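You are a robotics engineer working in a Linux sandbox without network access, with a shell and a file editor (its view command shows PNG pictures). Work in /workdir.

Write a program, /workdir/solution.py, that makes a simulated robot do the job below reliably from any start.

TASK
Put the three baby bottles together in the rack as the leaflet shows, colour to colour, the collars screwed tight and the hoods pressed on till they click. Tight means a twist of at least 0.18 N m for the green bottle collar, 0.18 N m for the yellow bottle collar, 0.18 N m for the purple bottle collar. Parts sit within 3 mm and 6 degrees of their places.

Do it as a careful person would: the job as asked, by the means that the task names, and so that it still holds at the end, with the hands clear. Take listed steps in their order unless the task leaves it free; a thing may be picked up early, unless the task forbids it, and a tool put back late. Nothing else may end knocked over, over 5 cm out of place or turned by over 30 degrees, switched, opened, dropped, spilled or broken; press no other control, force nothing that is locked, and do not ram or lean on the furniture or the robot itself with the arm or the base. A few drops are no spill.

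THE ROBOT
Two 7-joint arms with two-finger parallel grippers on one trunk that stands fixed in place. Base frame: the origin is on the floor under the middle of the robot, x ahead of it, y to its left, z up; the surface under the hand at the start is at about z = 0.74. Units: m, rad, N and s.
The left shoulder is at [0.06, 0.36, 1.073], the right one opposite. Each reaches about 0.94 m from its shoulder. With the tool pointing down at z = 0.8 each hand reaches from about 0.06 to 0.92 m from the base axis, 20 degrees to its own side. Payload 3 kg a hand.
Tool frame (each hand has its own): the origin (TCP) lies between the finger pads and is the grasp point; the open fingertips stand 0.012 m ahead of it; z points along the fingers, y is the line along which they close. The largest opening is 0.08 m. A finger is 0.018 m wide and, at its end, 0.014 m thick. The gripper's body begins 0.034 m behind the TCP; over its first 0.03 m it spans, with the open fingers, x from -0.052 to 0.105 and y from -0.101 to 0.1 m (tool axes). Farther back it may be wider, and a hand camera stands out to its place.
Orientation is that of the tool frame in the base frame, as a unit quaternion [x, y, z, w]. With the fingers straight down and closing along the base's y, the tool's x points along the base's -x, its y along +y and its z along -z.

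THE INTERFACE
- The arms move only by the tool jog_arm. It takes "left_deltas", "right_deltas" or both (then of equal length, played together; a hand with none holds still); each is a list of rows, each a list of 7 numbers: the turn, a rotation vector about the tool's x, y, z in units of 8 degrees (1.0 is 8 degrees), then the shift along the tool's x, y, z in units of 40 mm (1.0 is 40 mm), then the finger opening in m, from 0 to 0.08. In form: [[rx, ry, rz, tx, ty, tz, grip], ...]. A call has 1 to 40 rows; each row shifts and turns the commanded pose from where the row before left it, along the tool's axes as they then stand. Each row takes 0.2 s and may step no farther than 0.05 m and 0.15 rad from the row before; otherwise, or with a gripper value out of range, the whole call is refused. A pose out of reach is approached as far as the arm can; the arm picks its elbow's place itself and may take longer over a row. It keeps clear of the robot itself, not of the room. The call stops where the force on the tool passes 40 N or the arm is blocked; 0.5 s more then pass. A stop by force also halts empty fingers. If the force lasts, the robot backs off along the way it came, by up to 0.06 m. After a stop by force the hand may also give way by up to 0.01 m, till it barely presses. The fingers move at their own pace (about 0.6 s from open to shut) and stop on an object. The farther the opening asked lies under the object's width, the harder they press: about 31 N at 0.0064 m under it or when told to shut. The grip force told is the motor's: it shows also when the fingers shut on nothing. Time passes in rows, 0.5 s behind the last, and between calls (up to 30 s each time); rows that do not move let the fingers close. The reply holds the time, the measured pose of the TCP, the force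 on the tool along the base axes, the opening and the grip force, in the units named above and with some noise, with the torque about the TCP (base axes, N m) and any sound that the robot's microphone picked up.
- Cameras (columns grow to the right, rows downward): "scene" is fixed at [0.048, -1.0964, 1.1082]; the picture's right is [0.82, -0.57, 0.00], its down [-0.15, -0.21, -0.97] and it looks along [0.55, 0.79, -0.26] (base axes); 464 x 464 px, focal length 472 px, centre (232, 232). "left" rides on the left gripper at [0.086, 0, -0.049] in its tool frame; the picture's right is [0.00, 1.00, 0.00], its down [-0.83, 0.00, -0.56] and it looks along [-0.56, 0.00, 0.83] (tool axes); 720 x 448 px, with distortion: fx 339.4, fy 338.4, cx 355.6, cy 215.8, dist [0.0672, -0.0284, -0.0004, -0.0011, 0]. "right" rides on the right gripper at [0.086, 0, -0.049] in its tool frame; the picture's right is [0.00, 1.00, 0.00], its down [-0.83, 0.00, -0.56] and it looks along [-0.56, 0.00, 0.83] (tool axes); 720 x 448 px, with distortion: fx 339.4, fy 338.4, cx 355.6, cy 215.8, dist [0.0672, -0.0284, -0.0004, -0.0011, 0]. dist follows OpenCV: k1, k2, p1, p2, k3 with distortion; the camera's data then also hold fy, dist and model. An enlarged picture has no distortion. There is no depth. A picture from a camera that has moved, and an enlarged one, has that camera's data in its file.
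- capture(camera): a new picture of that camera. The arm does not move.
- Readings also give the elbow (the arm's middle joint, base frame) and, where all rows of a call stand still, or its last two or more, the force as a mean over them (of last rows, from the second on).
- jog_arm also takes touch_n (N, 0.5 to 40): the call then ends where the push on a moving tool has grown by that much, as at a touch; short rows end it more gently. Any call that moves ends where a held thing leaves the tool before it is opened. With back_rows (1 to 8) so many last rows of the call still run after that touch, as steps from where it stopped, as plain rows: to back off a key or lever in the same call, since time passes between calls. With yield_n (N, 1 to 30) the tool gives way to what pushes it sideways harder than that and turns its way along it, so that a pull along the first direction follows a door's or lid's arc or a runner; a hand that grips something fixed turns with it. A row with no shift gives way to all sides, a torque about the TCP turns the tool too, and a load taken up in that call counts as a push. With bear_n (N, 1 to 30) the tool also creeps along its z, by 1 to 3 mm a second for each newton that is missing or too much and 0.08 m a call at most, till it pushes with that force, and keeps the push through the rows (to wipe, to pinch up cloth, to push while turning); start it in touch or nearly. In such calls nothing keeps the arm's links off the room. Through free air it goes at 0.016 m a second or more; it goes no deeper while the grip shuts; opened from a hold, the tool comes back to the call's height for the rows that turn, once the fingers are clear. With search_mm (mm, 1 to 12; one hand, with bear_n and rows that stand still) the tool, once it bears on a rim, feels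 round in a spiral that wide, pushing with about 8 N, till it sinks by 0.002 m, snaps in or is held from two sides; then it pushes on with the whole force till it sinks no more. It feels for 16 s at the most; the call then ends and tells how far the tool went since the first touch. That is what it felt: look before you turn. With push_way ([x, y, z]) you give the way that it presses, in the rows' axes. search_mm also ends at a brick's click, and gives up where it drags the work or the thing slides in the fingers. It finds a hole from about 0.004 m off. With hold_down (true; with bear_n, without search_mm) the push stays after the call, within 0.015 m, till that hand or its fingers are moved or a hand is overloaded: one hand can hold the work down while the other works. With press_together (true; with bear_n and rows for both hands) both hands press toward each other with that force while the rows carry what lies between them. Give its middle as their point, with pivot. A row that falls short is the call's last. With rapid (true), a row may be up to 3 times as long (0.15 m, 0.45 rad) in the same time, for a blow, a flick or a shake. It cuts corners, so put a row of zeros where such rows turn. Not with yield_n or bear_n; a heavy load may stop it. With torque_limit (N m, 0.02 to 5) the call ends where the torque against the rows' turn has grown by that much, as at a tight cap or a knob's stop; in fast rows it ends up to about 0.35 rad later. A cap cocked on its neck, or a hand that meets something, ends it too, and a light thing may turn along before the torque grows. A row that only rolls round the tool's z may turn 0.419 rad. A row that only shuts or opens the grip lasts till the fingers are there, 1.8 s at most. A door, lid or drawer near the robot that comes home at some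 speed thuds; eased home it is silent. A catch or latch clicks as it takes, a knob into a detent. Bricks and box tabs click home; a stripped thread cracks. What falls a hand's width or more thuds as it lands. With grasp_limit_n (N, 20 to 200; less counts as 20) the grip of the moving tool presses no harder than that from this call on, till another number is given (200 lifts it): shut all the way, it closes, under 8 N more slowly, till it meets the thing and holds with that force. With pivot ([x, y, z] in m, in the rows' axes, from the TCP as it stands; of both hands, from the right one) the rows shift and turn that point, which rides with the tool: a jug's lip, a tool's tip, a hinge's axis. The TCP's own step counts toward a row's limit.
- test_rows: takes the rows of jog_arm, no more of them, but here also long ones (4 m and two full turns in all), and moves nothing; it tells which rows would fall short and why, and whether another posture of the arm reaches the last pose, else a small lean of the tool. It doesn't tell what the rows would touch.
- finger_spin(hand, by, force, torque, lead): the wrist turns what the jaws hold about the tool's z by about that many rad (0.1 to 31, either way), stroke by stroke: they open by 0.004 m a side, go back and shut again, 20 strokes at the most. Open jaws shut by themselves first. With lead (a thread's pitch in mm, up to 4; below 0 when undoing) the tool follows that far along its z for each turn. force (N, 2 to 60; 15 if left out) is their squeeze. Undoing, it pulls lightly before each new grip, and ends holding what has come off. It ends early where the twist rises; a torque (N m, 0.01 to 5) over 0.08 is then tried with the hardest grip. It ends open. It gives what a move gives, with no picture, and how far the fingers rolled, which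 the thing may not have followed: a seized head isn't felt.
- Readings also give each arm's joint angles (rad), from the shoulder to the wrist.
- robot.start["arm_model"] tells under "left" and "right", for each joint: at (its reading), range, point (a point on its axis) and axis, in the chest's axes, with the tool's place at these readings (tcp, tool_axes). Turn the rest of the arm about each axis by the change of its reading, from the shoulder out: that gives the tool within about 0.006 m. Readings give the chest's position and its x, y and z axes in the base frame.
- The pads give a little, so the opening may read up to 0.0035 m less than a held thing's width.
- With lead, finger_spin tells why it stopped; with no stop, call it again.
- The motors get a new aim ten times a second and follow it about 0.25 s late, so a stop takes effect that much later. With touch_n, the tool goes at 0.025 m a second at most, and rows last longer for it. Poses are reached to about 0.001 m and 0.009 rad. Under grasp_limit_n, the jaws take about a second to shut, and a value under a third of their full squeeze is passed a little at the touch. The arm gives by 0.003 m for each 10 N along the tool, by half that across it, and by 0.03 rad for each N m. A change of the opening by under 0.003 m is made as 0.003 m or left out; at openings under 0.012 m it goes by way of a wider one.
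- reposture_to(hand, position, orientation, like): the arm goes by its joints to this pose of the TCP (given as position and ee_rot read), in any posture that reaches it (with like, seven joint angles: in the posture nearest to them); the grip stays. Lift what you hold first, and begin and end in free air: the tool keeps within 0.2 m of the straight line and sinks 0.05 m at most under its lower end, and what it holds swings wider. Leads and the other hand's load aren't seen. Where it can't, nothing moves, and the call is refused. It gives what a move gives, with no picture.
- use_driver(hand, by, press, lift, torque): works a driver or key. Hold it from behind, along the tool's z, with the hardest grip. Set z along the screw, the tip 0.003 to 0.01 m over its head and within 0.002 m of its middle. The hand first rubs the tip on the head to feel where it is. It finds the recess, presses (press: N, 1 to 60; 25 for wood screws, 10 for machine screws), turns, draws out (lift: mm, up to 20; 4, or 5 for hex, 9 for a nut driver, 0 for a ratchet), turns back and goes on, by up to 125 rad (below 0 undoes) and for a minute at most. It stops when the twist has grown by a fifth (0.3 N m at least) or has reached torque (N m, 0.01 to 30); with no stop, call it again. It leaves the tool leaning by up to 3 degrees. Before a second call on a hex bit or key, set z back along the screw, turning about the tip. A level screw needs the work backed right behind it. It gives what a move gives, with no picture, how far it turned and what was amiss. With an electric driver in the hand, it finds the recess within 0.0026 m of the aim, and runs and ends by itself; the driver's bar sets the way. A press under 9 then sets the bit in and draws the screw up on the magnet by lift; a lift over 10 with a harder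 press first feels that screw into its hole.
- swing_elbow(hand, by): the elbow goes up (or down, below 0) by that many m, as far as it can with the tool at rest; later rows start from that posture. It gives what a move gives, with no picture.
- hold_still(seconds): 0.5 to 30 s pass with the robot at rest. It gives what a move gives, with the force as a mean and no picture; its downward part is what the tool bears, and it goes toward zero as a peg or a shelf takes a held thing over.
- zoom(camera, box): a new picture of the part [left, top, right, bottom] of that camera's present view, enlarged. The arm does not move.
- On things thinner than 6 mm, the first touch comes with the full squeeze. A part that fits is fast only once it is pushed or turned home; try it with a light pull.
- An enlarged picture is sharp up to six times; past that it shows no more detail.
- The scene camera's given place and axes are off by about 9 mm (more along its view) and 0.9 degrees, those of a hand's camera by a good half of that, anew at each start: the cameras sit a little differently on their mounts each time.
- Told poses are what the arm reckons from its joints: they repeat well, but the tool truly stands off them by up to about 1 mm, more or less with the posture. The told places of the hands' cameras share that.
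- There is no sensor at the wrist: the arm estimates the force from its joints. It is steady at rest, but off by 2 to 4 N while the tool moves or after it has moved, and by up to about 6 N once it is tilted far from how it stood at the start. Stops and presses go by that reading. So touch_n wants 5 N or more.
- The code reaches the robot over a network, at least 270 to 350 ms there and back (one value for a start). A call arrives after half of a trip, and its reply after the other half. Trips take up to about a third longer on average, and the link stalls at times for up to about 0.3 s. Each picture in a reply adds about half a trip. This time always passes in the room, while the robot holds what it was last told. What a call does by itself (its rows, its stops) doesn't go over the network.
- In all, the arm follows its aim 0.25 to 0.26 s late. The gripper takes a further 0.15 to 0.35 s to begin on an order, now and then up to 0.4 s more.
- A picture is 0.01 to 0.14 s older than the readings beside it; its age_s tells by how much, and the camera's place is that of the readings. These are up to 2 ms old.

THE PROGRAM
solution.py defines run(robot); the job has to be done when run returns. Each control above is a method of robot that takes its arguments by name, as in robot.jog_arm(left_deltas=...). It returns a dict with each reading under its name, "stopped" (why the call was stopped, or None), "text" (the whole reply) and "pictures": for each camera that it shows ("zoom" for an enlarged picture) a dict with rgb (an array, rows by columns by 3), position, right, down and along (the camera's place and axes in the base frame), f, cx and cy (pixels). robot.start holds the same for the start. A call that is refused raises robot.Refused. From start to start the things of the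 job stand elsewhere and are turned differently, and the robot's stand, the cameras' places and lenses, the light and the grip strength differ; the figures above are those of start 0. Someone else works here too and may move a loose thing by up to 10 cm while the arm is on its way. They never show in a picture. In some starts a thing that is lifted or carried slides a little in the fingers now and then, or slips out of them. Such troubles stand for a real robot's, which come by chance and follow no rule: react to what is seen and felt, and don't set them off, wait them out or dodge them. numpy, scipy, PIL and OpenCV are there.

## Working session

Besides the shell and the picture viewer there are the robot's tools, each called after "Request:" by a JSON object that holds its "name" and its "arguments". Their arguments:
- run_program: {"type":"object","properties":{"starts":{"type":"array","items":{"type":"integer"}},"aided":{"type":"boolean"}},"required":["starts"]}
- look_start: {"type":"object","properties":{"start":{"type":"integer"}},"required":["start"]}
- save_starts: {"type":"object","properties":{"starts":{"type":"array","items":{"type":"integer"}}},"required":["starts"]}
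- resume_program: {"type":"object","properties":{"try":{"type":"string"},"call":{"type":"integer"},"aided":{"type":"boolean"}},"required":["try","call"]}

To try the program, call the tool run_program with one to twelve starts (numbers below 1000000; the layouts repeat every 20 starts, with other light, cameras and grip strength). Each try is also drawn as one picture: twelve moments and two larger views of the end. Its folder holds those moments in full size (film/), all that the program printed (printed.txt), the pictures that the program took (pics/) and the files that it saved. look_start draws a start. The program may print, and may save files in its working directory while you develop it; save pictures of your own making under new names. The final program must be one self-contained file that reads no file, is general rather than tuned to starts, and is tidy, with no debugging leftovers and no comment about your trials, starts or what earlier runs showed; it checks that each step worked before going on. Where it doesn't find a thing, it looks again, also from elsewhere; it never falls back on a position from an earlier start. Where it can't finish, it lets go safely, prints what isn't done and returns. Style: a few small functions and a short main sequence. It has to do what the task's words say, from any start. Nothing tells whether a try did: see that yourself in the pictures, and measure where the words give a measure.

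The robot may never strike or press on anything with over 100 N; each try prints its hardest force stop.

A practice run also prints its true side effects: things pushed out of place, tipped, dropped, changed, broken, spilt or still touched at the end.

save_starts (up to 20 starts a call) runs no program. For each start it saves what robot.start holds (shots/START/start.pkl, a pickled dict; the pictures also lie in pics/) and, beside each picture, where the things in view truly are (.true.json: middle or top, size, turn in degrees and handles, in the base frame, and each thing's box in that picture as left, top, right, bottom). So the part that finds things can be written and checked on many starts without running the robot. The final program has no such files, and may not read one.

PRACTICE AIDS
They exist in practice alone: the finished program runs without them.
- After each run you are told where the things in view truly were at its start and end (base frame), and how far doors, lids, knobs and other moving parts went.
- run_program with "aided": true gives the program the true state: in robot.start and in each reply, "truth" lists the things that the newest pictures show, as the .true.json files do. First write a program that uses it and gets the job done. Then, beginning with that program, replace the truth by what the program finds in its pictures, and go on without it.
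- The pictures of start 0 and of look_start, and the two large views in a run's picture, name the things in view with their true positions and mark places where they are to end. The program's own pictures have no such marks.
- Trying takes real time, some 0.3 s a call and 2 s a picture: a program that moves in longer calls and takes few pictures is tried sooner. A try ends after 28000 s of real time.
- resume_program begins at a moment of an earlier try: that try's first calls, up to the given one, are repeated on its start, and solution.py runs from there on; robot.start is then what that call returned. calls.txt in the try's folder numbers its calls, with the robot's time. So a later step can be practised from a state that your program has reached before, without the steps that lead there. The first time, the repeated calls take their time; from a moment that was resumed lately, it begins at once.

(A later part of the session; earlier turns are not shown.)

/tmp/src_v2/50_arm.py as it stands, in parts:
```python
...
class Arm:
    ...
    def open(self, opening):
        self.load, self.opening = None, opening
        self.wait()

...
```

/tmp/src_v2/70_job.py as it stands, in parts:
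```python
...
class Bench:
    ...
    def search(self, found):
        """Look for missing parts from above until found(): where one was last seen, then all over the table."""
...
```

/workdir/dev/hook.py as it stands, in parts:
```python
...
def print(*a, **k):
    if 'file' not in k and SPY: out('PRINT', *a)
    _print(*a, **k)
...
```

```bash
cd /workdir; ls runs | tail -30; cat runs/026_start52/log.txt | cut -c1-220 | head -150
```

```text
021_start25
021_start26
021_start27
021_start28
021_start29
021_start30
021_start31
022_start40
023_start40
023_start42
023_start43
024_start40
024_start42
024_start43
024_start45
025_start40
026_start41
026_start44
026_start46
026_start47
026_start49
026_start51
026_start52
026_start53
026_start56
026_start57
026_start58
026_start59
027_start41
028_start41
[31 75s] survey 18 [] [('rack', array([ 691.3, -151. ])), ('leaflet', array([ 856., -214.])), ('stand', array([ 715.3, -462.3]))] [(array([4.8, 1.2, 9.7]), array([3. , 3.3, 3.3])), (array([-5.7, -3.2,  4.5]), array([-4.2
[36 92s] follow blue straw [ 639.7 -499.3  752. ] sup 0.98 seen 0.99 pic 36 err [ 0.7 -1.3  0. ] tilt 79.1/80
[42 101s] picked blue straw right [ 98.1 -24.4] w 10.8
[44 104s] grip blue straw [ 0.1 -0.3  0.1] lean -0.1 sup 1.00/1.00 pic 44 err [ 1.1 -1.6 -0.4] tilt 79.5/81 | before err [ 0.9 -1.4 -0.3] tilt 79.6/81 [ 59.6 -24.9] w 10.8
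[46 108s]   STOP stopped in row 6 (right hand): touch [] {'touch_n': 6} [0.4869, -0.0133, 0.7624] [0.7, -1.3, 0.2] 0.0108
[48 111s] passed blue straw right [ 60.1 -25.3] w 47.9
[54 126s] follow green bottle [596.3 268.8 799. ] sup 0.87 seen 1.00 pic 54 err [ 1.3 -0.2  0. ] tilt 0.0/0
[60 135s] picked green bottle left [-15.1  -0.1] w 34.0
[62 138s] grip green bottle [-0.   0.3 -0. ] lean -0.2 sup 0.74/0.77 pic 62 err [ 1.1 -0.1  0.3] tilt 0.4/0 | before err [ 1.1 -0.4  0.3] tilt 0.3/0 [-30.    0.1] w 34.0
[64 142s]   STOP stopped in row 6 (left hand): touch [] {'touch_n': 6} [0.5002, 0.0399, 0.8528] [-0.9, -0.5, 0.3] 0.034
[66 145s] passed green bottle left [-29.9   0.1] w 60.1
[70 156s] follow green bottle [499.9  40.5 799. ] sup 0.85 seen 1.00 pic 70 err [ 0.9 -0.5  0. ] tilt 0.1/0
[76 165s] picked green bottle right [45.   0.2] w 35.3
[79 168s] grip green bottle [0.6 0.7 0.3] lean -0.0 sup 0.65/0.76 pic 79 err [-0.1 -0.1 -0.2] tilt 0.8/1 | before err [ 0.7 -0.2  0.1] tilt 0.7/1 [29.7 -0.2] w 35.3
[83 172s] entry [ 0.3 -0.1 -4. ] F [ 1.3 -1.6  0.1]
[84 176s] depth [-0.4 -0.  -0.5] F [-0.2 -1.5  4.5]
[88 179s] inspect green bottle off [ 0.1 -0.4  0. ] sup 0.71 seen 1.00 pic 88 err [ 0.7 -0.4 -0. ] tilt 0.0/0
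[94 192s] follow yellow bottle [698.8 166.1 799. ] sup 0.76 seen 1.00 pic 94 err [0.8 0.1 0. ] tilt 0.0/0
[100 201s] picked yellow bottle left [-15.3  -0.1] w 34.2
[102 204s] grip yellow bottle [-0.   0.5 -0.1] lean -0.1 sup 0.66/0.70 pic 102 err [ 0.6  0.  -0.1] tilt 0.3/0 | before err [ 0.6 -0.3 -0.2] tilt 0.3/0 [-29.7   0.1] w 34.2
[104 208s]   STOP stopped in row 7 (left hand): touch [] {'touch_n': 6} [0.5009, 0.0397, 0.8524] [-1.0, -1.4, 0.1] 0.0342
[106 211s] passed yellow bottle left [-30.3  -0.2] w 60.1
[110 221s] follow yellow bottle [499.6  38.1 799.2] sup 0.70 seen 1.00 pic 110 err [ 0.6 -0.9  0.2] tilt 0.5/0
[116 231s] picked yellow bottle right [45.   0.1] w 35.5
[119 234s] grip SLID yellow bottle [-0.1  0.3  6.4] lean -0.1 sup 0.48/0.70 pic 119 err [ 0.4 -0.5  0.9] tilt 0.1/0 | before err [ 0.4 -0.6  7.3] tilt 0.3/0 [15.1  0.2] w 34.6
[123 239s] entry [-0.2  0.4 -4.1] F [ 1.3 -1.3  0.8]
[124 242s] depth [-0.2 -0.7 -0.6] F [ 0.1 -0.1  4.6]
[128 246s] inspect yellow bottle off [0.8 0.5 0. ] sup 0.53 seen 1.00 pic 128 err [ 0.2 -0.5 -0. ] tilt 0.0/0
[134 258s] follow purple bottle [836.5 283.2 799. ] sup 0.88 seen 1.00 pic 134 err [0.5 0.2 0. ] tilt 0.0/0
[140 267s] picked purple bottle left [0.  0.1] w 34.9
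[141 269s]   STOP stopped in row 4 (left hand): the held thing left the tool [] {} [0.7912, 0.2512, 0.9233] [-1.0, -1.1, -0.7] 0.0
[141 269s] PRINT Trouble: the purple bottle left the fingers
[154 292s] follow purple bottle [837.6 282.5 799. ] sup 0.89 seen 1.00 pic 154 err [0.6 0.5 0. ] tilt 0.0/0
[160 302s] picked purple bottle left [-0.  -0.3] w 34.6
[162 305s] grip SLID purple bottle [ 0.7 -1.7 -0.6] lean 0.3 sup 0.74/0.77 pic 162 err [ 0.7 -1.1  0.2] tilt 0.7/0 | before err [ 1.7 -0.2 -0.4] tilt 0.3/0 [-29.7  -0.2] w 34.6
[164 309s]   STOP stopped in row 6 (left hand): touch [] {'touch_n': 6} [0.5012, 0.0403, 0.8525] [-0.7, 0.1, -0.2] 0.0346
[166 312s] passed purple bottle left [-30.2  -0.3] w 59.6
[170 322s] follow purple bottle [500.9  39.2 799.3] sup 0.82 seen 1.00 pic 170 err [ 0.9 -0.8  0.3] tilt 0.7/0
[176 332s] picked purple bottle right [44.7  0.1] w 35.3
[179 336s] grip SLID purple bottle [ 0. -1. -1.] lean -0.5 sup 0.62/0.80 pic 179 err [-0.1 -1.2  0.9] tilt 1.2/1 | before err [ 0.3 -0.4 -0.1] tilt 0.7/1 [15.2  0.9] w 35.3
[183 341s] entry [ 0.3  0.5 -3.4] F [ 1.2 -1.   1.3]
[184 344s] depth [ 0.3  0.1 -1.3] F [-0.6 -1.3  6.8]
[188 348s] inspect purple bottle off [0.6 1.3 0. ] sup 0.71 seen 1.00 pic 188 err [ 0.7 -0.7 -0. ] tilt 0.0/0
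[191 353s] follow green ring [579.3  91.9 765. ] sup 0.83 seen 1.00 pic 191 err [ 0.3 -1.1  0. ] tilt 0.0/0 yaw -0.2/0.0
[197 362s] picked green ring right [-0.2 -0.2] w 50.9
[200 366s] grip green ring [0.6 0.2 0.4] lean 0.3 sup 0.86/0.89 pic 200 err [ 0.4 -1.1 -0.4] tilt 0.2/0 yaw 89.5/90.0 | before err [ 0.5 -0.4  0. ] tilt 0.4/0 yaw 89.6/90.0 [89.5 -0. ] w 50.9
[204 372s] entry [ 0.1 -0.1 -3.8] F [ 1.3 -0.4  0.7]
[205 374s] depth [ 0.  -0.6 -1.3] F [1.2 0.4 5.3]
[209 378s] inspect green ring off [-0.2 -1.   0. ] sup 0.68 seen 1.00 pic 209 err [ 0.5 -0.3  0. ] tilt 0.0/0 yaw 90.2/90.0
[212 383s] follow yellow ring [481.9 315.6 765. ] sup 0.81 seen 1.00 pic 212 err [ 0.9 -0.4 -0. ] tilt 0.0/0 yaw 22.3/-158.0
[218 392s] picked yellow ring right [22.3 -0.3] w 50.9
[221 397s] grip yellow ring [ 0.8 -0.4  0.8] lean 0.4 sup 0.83/0.87 pic 221 err [ 0.7 -0.9 -0.9] tilt 0.5/0 yaw 89.4/-91.0 | before err [ 0.3  0.  -0.1] tilt 0.3/0 yaw 89.5/-91.0 [89.5 -0.3] w 50.9
[225 403s] entry [-0.   0.9 -4.6] F [0.5 0.2 0.6]
[226 406s] depth [-0.  -0.8  0.2] F [ 0.6 -1.7  3.9]
[229 409s] inspect yellow ring off [ 0.5  0.6 -0. ] sup 0.60 seen 1.00 pic 229 err [ 0.5 -1.1 -0. ] tilt 0.0/0 yaw 90.0/-90.0
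[232 414s] follow purple ring [541.4 180.2 765. ] sup 0.81 seen 1.00 pic 232 err [ 0.4 -0.8 -0. ] tilt 0.0/0 yaw 7.1/7.0
[238 423s] picked purple ring right [7.1 0.2] w 50.9
[241 427s] grip purple ring [0.2 0.4 0.1] lean 0.1 sup 0.87/0.89 pic 241 err [-0.4 -0.3 -1.2] tilt 0.6/0 yaw 89.6/90.0 | before err [-0.  -0.1 -1.1] tilt 0.5/0 yaw 89.7/90.0 [89.7 -0.2] w 50.9
[243 430s] entry [ 0.2 -0.2 -8.7] F [ 0.8 -0.1  1.4]
[244 433s] depth [-0.2 -1.  -0.6] F [-0.7 -0.3  6.1]
[248 437s] inspect purple ring off [ 0.3 -0.1  0. ] sup 0.70 seen 1.00 pic 248 err [ 0.8 -1.2  0. ] tilt 0.0/0 yaw 90.1/90.0
[251 441s] follow blue straw [459.7 -60.2 752.1] sup 0.99 seen 0.99 pic 251 err [ 0.7 -1.2  0.1] tilt 78.1/80
[257 450s] picked blue straw right [ 59.7 -32.9] w 10.8
[260 454s] grip blue straw [-0.  -0.1  0.3] lean 0.6 sup 0.98/1.00 pic 260 err [-0.1 -0.4 -0.7] tilt 0.7/2 | before err [-0.2 -0.3 -0.5] tilt 0.3/2 [29.7 45.1] w 10.8
[262 460s] entry [ 0.2 -0.2 -9.7] F [-0.3 -1.2  1.8]
[263 463s] depth [-0.5 -0.9 -0.3] F [ 0.4 -2.3  4.5]
[267 468s] inspect blue straw off [-0.3 -0.7  0. ] sup 0.54 seen 0.66 pic 267 err [ 0.4 -1.   0. ] tilt 0.0/0
[270 475s] follow blue straw [ 560.8 -672.5  751.3] sup 0.99 seen 0.99 pic 270 err [ 0.8 -0.5 -0.7] tilt 79.4/80
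[276 484s] picked blue straw right [ 36.1 -35.4] w 10.8
[279 489s] grip blue straw [-0.1 -0.6 -0. ] lean 0.3 sup 0.97/1.00 pic 279 err [ 0.7 -0.5 -0.2] tilt 0.4/1 | before err [ 0.6  0.1 -0.3] tilt 0.3/1 [15.2 44.1] w 10.8
[283 497s] entry [-0.4 -0.4 -4.4] F [ 1.1 -1.   3.4]
[284 500s] depth [ 0.3  0.2 -0.4] F [-0.1 -2.9  4.4]
[288 504s] inspect blue straw off [-0.5 -0.4 -0. ] sup 0.48 seen 0.67 pic 288 err [ 0.4 -1.1 -0. ] tilt 0.0/0
[293 515s] follow blue straw [ 748.7 -616.6  752. ] sup 0.99 seen 0.99 pic 293 err [ 0.7 -0.6 -0. ] tilt 79.4/80
[299 524s] picked blue straw right [-41.7  -1.1] w 5.6
[300 526s]   STOP stopped in row 5 (right hand): the held thing left the tool [] {} [0.7168, -0.6189, 0.8132] [0.6, 0.5, 0.8] 0.0
[300 526s] PRINT Trouble: the blue straw left the fingers
[310 548s] follow blue straw [ 769.4 -648.2  751.9] sup 0.98 seen 0.99 pic 310 err [ 0.4 -1.2 -0.1] tilt 79.0/80
[316 558s] picked blue straw right [160.9 -24.5] w 10.8
[319 564s] grip blue straw [-0.4 -0.6  0.3] lean -1.1 sup 0.99/0.99 pic 319 err [ 0.4 -0.5  0.1] tilt 1.3/1 | before err [-0.6 -0.2 -0.1] tilt 0.3/1 [15.3 54.6] w 10.8
[322 570s] entry [  0.    0.1 -36.7] F [-0.5 -1.8  2.3]
[323 574s] depth [ -1.2   1.1 -37.1] F [-0.3 -1.   2.7]
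[324 575s] depth [ -1.8   1.9 -33.6] F [-0.6 -1.1  2.4]
[326 589s] depth [ -1.9   1.  -29.5] F [-0.8 -0.7  2.8]
[329 604s] depth [ -1.7   1.3 -24. ] F [-0.6 -0.4  2. ]
[330 605s] PRINT Trouble: the blue straw doesn't go into its place
[334 611s] grip blue straw [-0.5 -0.6 -0.4] lean 0.0 sup 1.00/0.99 pic 334 err [ 0.  -0.9  0.7] tilt 80.0/81 | before err [-0.3 -0.2  0.5] tilt 80.0/81 [-29.7 -25.5] w 10.8
[336 615s]   STOP stopped in row 6 (right hand): touch [] {'touch_n': 6} [0.6056, -0.647, 0.7615] [1.9, 0.9, 0.6] 0.0108
[338 618s] passed blue straw right [-30.4 -25.5] w 47.9
[342 622s] follow blue straw [ 559.8 -621.3  751.8] sup 0.99 seen 0.99 pic 342 err [-0.2 -1.3 -0.2] tilt 79.5/80
[348 630s] picked blue straw right [-30.7 -34.2] w 10.8
[351 636s] grip blue straw [ 0.7 -0.1  0.6] lean 0.7 sup 0.97/1.00 pic 351 err [ 0.3 -0.3 -0.2] tilt 1.0/1 | before err [0.6 0.  0.7] tilt 0.3/1 [14.9 44.8] w 10.8
[353 641s] entry [ 0.  -0.1 -9.6] F [-0.5 -0.7  1.5]
[354 644s] depth [-0.7 -0.  -0.5] F [-1.  -1.8  8. ]
[359 649s] inspect blue straw off [ 0.3 -0.2 -0. ] sup 0.53 seen 0.65 pic 359 err [-0.2 -0.3 -0. ] tilt 0.0/0
[362 653s] follow beige teat [ 558.1 -226.4  759. ] sup 0.94 seen 0.99 pic 362 err [ 1.1 -0.4  0. ] tilt 0.0/0
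[368 662s] picked beige teat right [14.9 -0.1] w 23.4
[371 665s] grip SLID beige teat [ 1.8 -1.1 -0.5] lean 0.7 sup 0.68/0.48 pic 371 err [-0.1 -0.9  1.1] tilt 0.7/0 | before err [0.7 0.8 0.6] tilt 0.2/0 [29.8 -0. ] w 23.4
[374 669s] entry [ 0.2 -0.1 -6.6] F [ 1.3 -2.2  0.3]
[375 671s]   STOP stopped in row 6 (right hand): touch [] {'touch_n': 8} [0.6928, -0.0249, 0.8924] [0.3, -1.5, 1.1] 0.0266
[375 671s] depth [-0.3  0.1 -9.3] F [ 0.3 -1.5  1.1]
[376 673s] depth [-0.2  0.5 -0.4] F [-0.6 -1.9  4.1]
[380 677s] inspect beige teat off [1. 1. 0.] sup 0.91 seen 0.99 pic 380 err [ 0.4 -0.8  0. ] tilt 0.0/0
[383 681s] follow beige teat [ 438.  -158.5  759. ] sup 0.98 seen 0.99 pic 383 err [ 1.  -0.5  0. ] tilt 0.0/0
[389 690s] picked beige teat right [-15.1  -0.1] w 23.6
[392 694s] grip SLID beige teat [ 1.4 -0.7 -0.8] lean 0.1 sup 0.73/0.67 pic 392 err [ 0.5 -1.3  1.2] tilt 0.2/0 | before err [ 1.6 -0.3  0.4] tilt 0.1/0 [15.1 -0.2] w 23.2
[396 699s] entry [-0.6  0.4 -3.7] F [0.9 0.9 0.5]
[397 701s] depth [ 1.  -0.5 -0.5] F [ 1.5 -0.5  2.3]
[400 704s] inspect beige teat off [-0.   0.9  0. ] sup 0.83 seen 0.99 pic 400 err [ 0.6 -0.1 -0. ] tilt 0.0/0
[403 708s] follow beige teat [463.5 103.3 759. ] sup 0.92 seen 0.99 pic 403 err [1.5 0.3 0. ] tilt 0.0/0
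[409 717s] picked beige teat right [44.9 -0.3] w 22.7
[412 721s] grip SLID beige teat [ 3.6 -0.9  2.9] lean 3.9 sup 0.76/0.37 pic 412 err [-0.8 -1.6  1.7] tilt 3.9/0 | before err [ 1.2 -0.1  4.6] tilt 0.1/0 [15.4 -0.3] w 22.7
[416 726s] entry [ 0.1 -0.5 -3.7] F [ 0.7 -0.9  0.6]
[417 728s]   STOP stopped in row 5 (right hand): touch [] {'touch_n': 8} [0.6947, -0.2737, 0.8995] [0.6, -1.0, 2.1] 0.0227
[417 728s] depth [ -1.   -0.  -12.5] F [ 0.6 -1.   2.1]
[418 730s]   STOP stopped in row 6 (right hand): touch [] {'touch_n': 10} [0.6949, -0.2735, 0.894] [0.2, -0.2, 1.0] 0.0257
[418 730s] depth [-1.3 -0.3 -7. ] F [ 0.2 -0.2  1. ]
[419 748s]   note None ['the right tool went since the first touch: [0.0002, -0.0015, -0.0015]'] {'bear_n': 8, 'search_mm': 3} [0.6948, -0.275, 0.8869] [0.3, 0.8, 10.4] 0.0261
[422 751s] depth [-0.4  2.5 -0.5] F [0.9 0.6 5.2]
[426 754s] inspect beige teat off [ 1.4 -0.2  0. ] sup 0.91 seen 0.99 pic 426 err [ 1.1 -0.5 -0. ] tilt 0.0/0
[429 758s] follow green collar [ 487.2 -232.1  750. ] sup 1.00 seen 0.99 pic 429 err [ 0.2 -0.1  0. ] tilt 0.0/0
[435 768s] picked green collar right [14.9  0.1] w 47.0
[438 771s] grip green collar [0.1 0.1 0.4] lean 0.0 sup 1.00/1.00 pic 438 err [ 0.3  0.  -0.4] tilt 0.1/0 | before err [ 0.4  0.  -0. ] tilt 0.2/0 [29.9  0. ] w 47.0
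[441 776s] entry [ 0.2 -0.2 -6.8] F [ 1.2 -0.8  1. ]
[442 779s] depth [0.1 0.  0.1] F [ 0.8 -1.6  1.4]
[445 782s] inspect green collar off [ 0.8 -0.7  0. ] sup 0.38 seen 0.99 pic 445 err [ 0.9 -0.8  0. ] tilt 0.0/0
[451 798s] stroke green turned 270 [] left 4.8 [693.3 -25.5 883. ] [-2.9 -2.4 18.2] w 40.9
[461 816s] stroke green turned 269 [] left 2.5 [693.8 -25.5 880.2] [-0.9  0.9 17.5] w 40.9
[470 833s] stroke green turned 269 [] left 0.3 [694.3 -25.1 875.7] [-2.5 -2.1 25.5] w 41.0
[480 849s]   STOP stopped in row 5 (right hand): the torque grew by the amount asked [] {'bear_n': 26, 'torque_limit': 0.3} [0.6935, -0.0237, 0.8772] [-0.3, -1.4, 5.4] 0.041
[489 859s] stroke green turned 117 [63. 82. 53. 59. 78. 73. 64. 55.] left 0.0 [693.  -22.8 875.1] [-9.3 -3.6 26.9] w 41.2
[496 867s] handles green ring [694.6 -25.6 827. ] sup 0.44 seen 1.00 pic 496 err [ 0.6 -1.6 -0. ] tilt 0.0/0 yaw 36.2/36.0
[505 882s] handles green ring [692.9 -27.2 827. ] sup 0.44 seen 1.00 pic 505 err [ 0.9 -0.2  0. ] tilt 0.0/0 yaw 89.8/-90.0
[508 885s] follow yellow collar [592.1  20.2 750. ] sup 0.99 seen 0.99 pic 508 err [ 1.1 -0.8  0. ] tilt 0.0/0
[514 894s] picked yellow collar right [-0.   0.1] w 46.6
[517 898s] grip SLID yellow collar [-0.8  1.   0.2] lean -0.0 sup 0.83/0.99 pic 517 err [ 0.4  0.8 -0.1] tilt 0.1/0 | before err [ 0.2 -0.4  0.1] tilt 0.2/0 [29.8 -0. ] w 46.6
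[521 904s] entry [ 0.2  0.3 -4.4] F [ 2.6 -0.8  0.4]
[522 906s]   STOP stopped in row 6 (right hand): touch [] {'touch_n': 8} [0.6908, -0.1516, 0.8862] [1.2, -1.1, 2.5] 0.0466
[522 906s] depth [ -0.1  -0.4 -10. ] F [ 1.2 -1.1  2.5]
[523 908s]   STOP stopped in row 5 (right hand): touch [] {'touch_n': 10} [0.6909, -0.1516, 0.8858] [1.4, -0.5, 3.9] 0.0466
[523 908s] depth [-0.2 -0.5 -9.6] F [ 1.4 -0.5  3.9]
[524 923s]   STOP stopped in row 2 (right hand): it sank and bears again, or is held from two sides ['the right tool went since the first touch: [0.0006, 0.002, -0.0099]'] {'bear_n': 8, 'search_mm': 3} [0.6917, -0.1492, 
[525 924s] depth [-1.  -2.6  0.4] F [ 0.5 -0.7  3.7]
[528 927s] inspect yellow collar off [1.8 1.  0. ] sup 0.40 seen 0.99 pic 528 err [ 0.4 -0.4 -0. ] tilt 0.0/0
[534 943s] stroke yellow turned 269 [] left 4.8 [ 694.2 -149.4  883.4] [-4.3 -1.7 18.1] w 41.9
[543 960s] stroke yellow turned 269 [] left 2.5 [ 694.1 -149.6  881.3] [ 0.7 -1.9 16.6] w 41.9
[552 978s] stroke yellow turned 270 [] left 0.3 [ 694.7 -149.2  877.4] [-4.  -2.3 24.9] w 41.9
[562 994s]   STOP stopped in row 5 (right hand): the torque grew by the amount asked [] {'bear_n': 26, 'torque_limit': 0.3} [0.695, -0.1504, 0.8766] [0.6, -1.4, 5.2] 0.041
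[571 1004s] stroke yellow turned 125 [63. 58. 38. 80. 75. 68. 72. 64.] left 0.0 [ 693.9 -150.3  875.2] [-10.   -4.6  25.6] w 41.2
[578 1012s] handles yellow ring [ 694.  -148.8  827. ] sup 0.48 seen 1.00 pic 578 err [ 1.  -0.8 -0. ] tilt 0.0/0 yaw 49.9/-130.0
```

View /workdir/start0/pics/000_right.png

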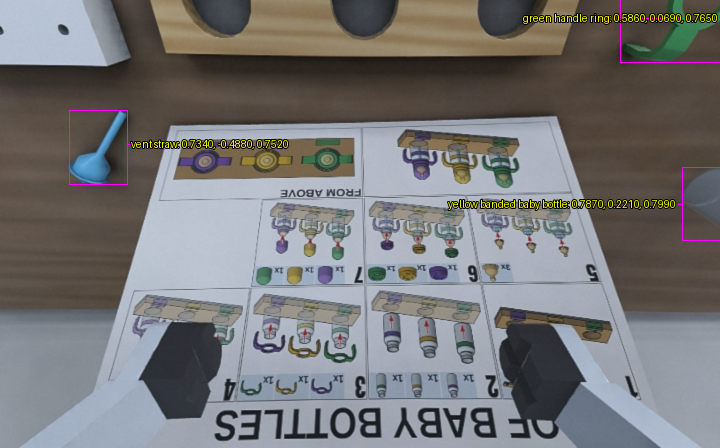

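```bash
cd /workdir; cat dev/per.py dev/data.py dev/ed.py; for r in 41 44 46 47 49 51 52 53 56 57 58 59; do echo "$r $(tail -1 runs/026_start$r/log.txt) drops: $(grep -c 'left the fingers' runs/026_start$r/log.txt)"; done; ls runs/026_start52; cat runs/026_start52/calls.txt | head -20
```

```text
import sys,time;sys.path[:0]=['/workdir/dev']
from data import *
exec(''.join(open(f).read() for f in sorted(glob.glob('/workdir/src/[1-4]*.py'))))
np.set_printoptions(precision=4,suppress=True,linewidth=150)
CAM=np.eye(4);CAM[:3,3]=.086,0,-.049;s_,c_=.5621,.8271;CAM[:3,:3]=np.array([[0,1,0],[-c_,0,-s_],[-s_,0,c_]]).T
def mkview(f,eye,opening=.08):
    p=pic(f);T=np.eye(4);T[:3,3]=p['position'];T[:3,:3]=np.column_stack([p['right'],p['down'],p['along']])
    v=View(p,eye,T@np.linalg.inv(CAM),opening);v.file=f;v.pic=p;return v
def load(run):
    eyes={'left':Eye(),'right':Eye()}
    return eyes,[mkview(f,eyes['left' if 'left' in f else 'right']) for f in pics(run)[:8]]
def draw(v,things,s=2,paint=None):
    p=v.pic;K=np.array([[v.f,0,v.centre[0]],[0,v.f,v.centre[1]],[0,0,1]]);K2=K.copy();K2[1,1]=p['fy']
    im=cv2.undistort(p['rgb'],K2,p['dist'].astype(float),None,K)[...,::-1] if paint is None else cv2.cvtColor((v.paint[paint]*255).astype('u1'),cv2.COLOR_GRAY2BGR)
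    im=(im*(.6+.4*v.open[...,None])).astype('u1');im=cv2.resize(im,None,fx=s,fy=s,interpolation=cv2.INTER_CUBIC)
    for t in things:
        P,n,o,st,_=v.edges(t,3)
        for q,a,b in zip(v.project(P)[0],o,st):
            c=(0,255,0) if b>.5 and abs(a)<1.5 else (0,0,255)
            u,w=((q+.5)*s-.5).round().astype(int);im[max(w,0):w+2,max(u,0):u+2]=c
    return im
def mstr(e): return f"{(e.pose[:3,3]*1000).round(1)} {np.degrees(Rotation.from_matrix(e.pose[:3,:3]).as_rotvec()).round(2)}"
def compare(s,parts):
    T=truth(s);E=[];msg=[]
    for t in T:
        kind=[k for k in ('collar','hood','teat','straw','ring','bottle') if k in t['name']][0]
        c=[p for p in parts if p.kind==kind and (p.colour in t['name'] or kind in('teat','straw'))]
        if not c: msg.append('MISSING '+t['name']);continue
        e=min((p.middle()-t['centre'] for p in c),key=np.linalg.norm)*1000;E.append(e)
        if np.linalg.norm(e)>3: msg.append(f"{t['name']} {e.round(1)}")
    return f"n={len(parts)} rms {np.sqrt(np.mean(np.square(E),0)).round(1)} {msg}"
def survey(run):
    eyes,V=load(run);known=[]
    for k in FIXTURES: known.append(find_fixture(k,V,known)[0])
    U={e:(None,MOUNT_SPREAD) for e in eyes.values()}
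    parts=[]
    for sure,rest in ((.75,False),(.75,False),(.75,True),(.55,True)):
        fit(V,{**U,**{t:on_table(t) for t in known[::2]+parts}},(8,5,3))
        w=list(PARTS)
        for p in parts: w.remove((p.kind,p.colour))
        if not w: break
        parts+=find_parts(w,V,known+parts,sure,rest)
    fit(V,{**U,**{t:on_table(t) for t in known[::2]+parts}},(3,2))
    return eyes,V,known,parts
def bias(V,things):
    B={}
    for t in things:
        for gi,g in enumerate(SHAPES[t.kind]):
            SHAPES['tmp']=[g];q=Thing('tmp',t.colour,t.pose)
            for v in V:
                P,n,o,s,_=v.edges(q,3);B.setdefault((t.kind if t.kind in('rack','stand','leaflet','bottle') else '')+(g[0] or t.colour),[]).append(np.c_[o,s])
    out=''
    for k,x in sorted(B.items()):
        x=np.vstack(x);g=x[x[:,1]>.5,0];out+=f"{k} {np.median(g):.2f}±{np.median(abs(g-np.median(g)))*1.5:.1f}({len(g)/len(x):.1f}) " if len(g) else ''
    return out
import pickle
def pk(f,eye,w=.08):
    p=pickle.load(open(f,'rb'));T=np.eye(4);T[:3,3]=p['position'];T[:3,:3]=np.column_stack([p['right'],p['down'],p['along']])
    p.setdefault('fy',p['f']);p['dist']=np.array(p.get('dist',np.zeros(5)),float)
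    v=View(p,eye,T@np.linalg.inv(CAM),w);v.pic=p;v.tool=T@np.linalg.inv(CAM);return v
import json,glob,cv2,numpy as np,os,re
def pic(f):
    d=json.load(open(f[:-4]+'.json'));d={k:np.array(v) if isinstance(v,list) else v for k,v in d.items()}
    d['rgb']=cv2.imread(f)[...,::-1].copy();return d
def pics(run): return [f for f in sorted(glob.glob(run+'/pics/*.png')) if '/000_' not in f]
def truth(s):
    T={}
    for f in glob.glob(f'/workdir/shots/{s%20}/**/*.true.json',recursive=True):
        for t in json.load(open(f))['things']: T[(t['name'],tuple(t['centre']))]=t
    return list(T.values())
def sub(f,a,b):
    s=open(f).read();assert s.count(a)==1,(f,s.count(a),a);open(f,'w').write(s.replace(a,b))
def cut(f,a,b,new):
    "replace from marker a up to marker b (None = end)"
    s=open(f).read();i=s.index(a);j=s.index(b,i+1) if b else len(s);open(f,'w').write(s[:i]+new+s[j:])
41 [640 1078s] end real 1510 cpu 32 drops: 0
44 [598 1005s] end real 1296 cpu 31 drops: 0
46 [741 1409s] end real 1609 cpu 89 drops: 0
47 [623 1097s] end real 1482 cpu 35 drops: 2
49 [690 1423s] end real 1537 cpu 129 drops: 0
51 [686 1211s] end real 1479 cpu 81 drops: 1
52 [751 1290s] end real 1926 cpu 34 drops: 2
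53 [659 1092s] end real 1631 cpu 31 drops: 0
56 [539 893s] end real 1325 cpu 26 drops: 0
57 [318 579s] end real 744 cpu 37 drops: 0
58 [707 1384s] end real 1313 cpu 112 drops: 1
59 [683 1090s] end real 1734 cpu 42 drops: 1
calls.txt
film
film.png
log.txt
pics
printed.txt
solution.py
views.pkl
1 1.1 s jog_arm
2 2.3 s jog_arm
3 5.6 s jog_arm
4 7.9 s jog_arm
5 8.2 s capture
6 12.2 s jog_arm
7 15.9 s jog_arm
8 16.2 s capture
9 20.5 s jog_arm
10 23.7 s jog_arm
11 24.0 s capture
12 27.5 s jog_arm
13 27.8 s capture
14 33.1 s jog_arm
15 33.4 s capture
16 38.4 s jog_arm
17 39.4 s jog_arm
18 41.9 s jog_arm
19 42.2 s capture
20 45.6 s jog_arm
```

```bash
cd /workdir; cp -r src /tmp/src_v2b; python - <<'E'
import re,glob,collections,numpy as np
D=collections.defaultdict(list)
for f in glob.glob('runs/026_*/log.txt'):
    for l in open(f):
        m=re.search(r'\] (follow|inspect|handles) (\w+) (\w+) .*sup ([\d.]+) seen ([\d.]+)',l)
        if m: D[m[1],m[3]].append(float(m[4]))
for k,v in sorted(D.items()): v=np.sort(v);print(k,len(v),v[:7],np.median(v))
E
grep -h -B1 'left the fingers' runs/026_*/log.txt | grep STOP | cut -c1-150
```

```text
('follow', 'bottle') 61 [0.59 0.6  0.62 0.66 0.67 0.7  0.7 ] 0.83
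('follow', 'collar') 32 [0.38 0.43 0.44 0.53 0.53 0.99 0.99] 0.99
('follow', 'hood') 25 [0.61 0.7  0.71 0.79 0.79 0.8  0.8 ] 0.86
('follow', 'ring') 53 [0.   0.   0.61 0.68 0.68 0.69 0.7 ] 0.83
('follow', 'straw') 61 [0.11 0.11 0.12 0.12 0.12 0.12 0.12] 0.99
('follow', 'teat') 30 [0.09 0.71 0.9  0.92 0.92 0.92 0.93] 0.97
('handles', 'ring') 47 [0.23 0.37 0.39 0.41 0.41 0.42 0.43] 0.47
('inspect', 'bottle') 36 [0.46 0.52 0.52 0.53 0.53 0.53 0.54] 0.64
('inspect', 'collar') 28 [0.2  0.22 0.25 0.36 0.38 0.38 0.38] 0.395
('inspect', 'hood') 23 [0.27 0.27 0.3  0.39 0.39 0.4  0.41] 0.47
('inspect', 'ring') 33 [0.6  0.6  0.63 0.63 0.63 0.64 0.65] 0.69
('inspect', 'straw') 28 [0.37 0.41 0.43 0.43 0.44 0.45 0.46] 0.48
('inspect', 'teat') 26 [0.77 0.81 0.82 0.83 0.87 0.87 0.89] 0.935
[82 178s]   STOP stopped in row 5 (left hand): the held thing left the tool [] {} [0.8018, 0.0815, 0.9763] [1.2, 1.6, 0.4] 0.0
[200 396s]   STOP stopped in row 1 (left hand): the held thing left the tool [] {} [0.5795, -0.0391, 0.8014] [0.4, -0.3, -0.8] 0.0409
[286 477s]   STOP stopped in row 7 (right hand): the held thing left the tool ['heard: thud'] {} [0.6441, -0.4195, 0.9959] [-0.3, -0.7, 0.8] 0.0
[141 269s]   STOP stopped in row 4 (left hand): the held thing left the tool [] {} [0.7912, 0.2512, 0.9233] [-1.0, -1.1, -0.7] 0.0
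[300 526s]   STOP stopped in row 5 (right hand): the held thing left the tool [] {} [0.7168, -0.6189, 0.8132] [0.6, 0.5, 0.8] 0.0
[220 389s]   STOP stopped in row 5 (right hand): the held thing left the tool [] {} [0.3471, -0.0471, 0.9565] [-0.4, 1.5, -0.4] 0.0
[301 509s]   STOP stopped in row 3 (right hand): the held thing left the tool [] {} [0.3005, -0.1004, 0.78] [0.1, -1.1, 0.4] 0.0215
```

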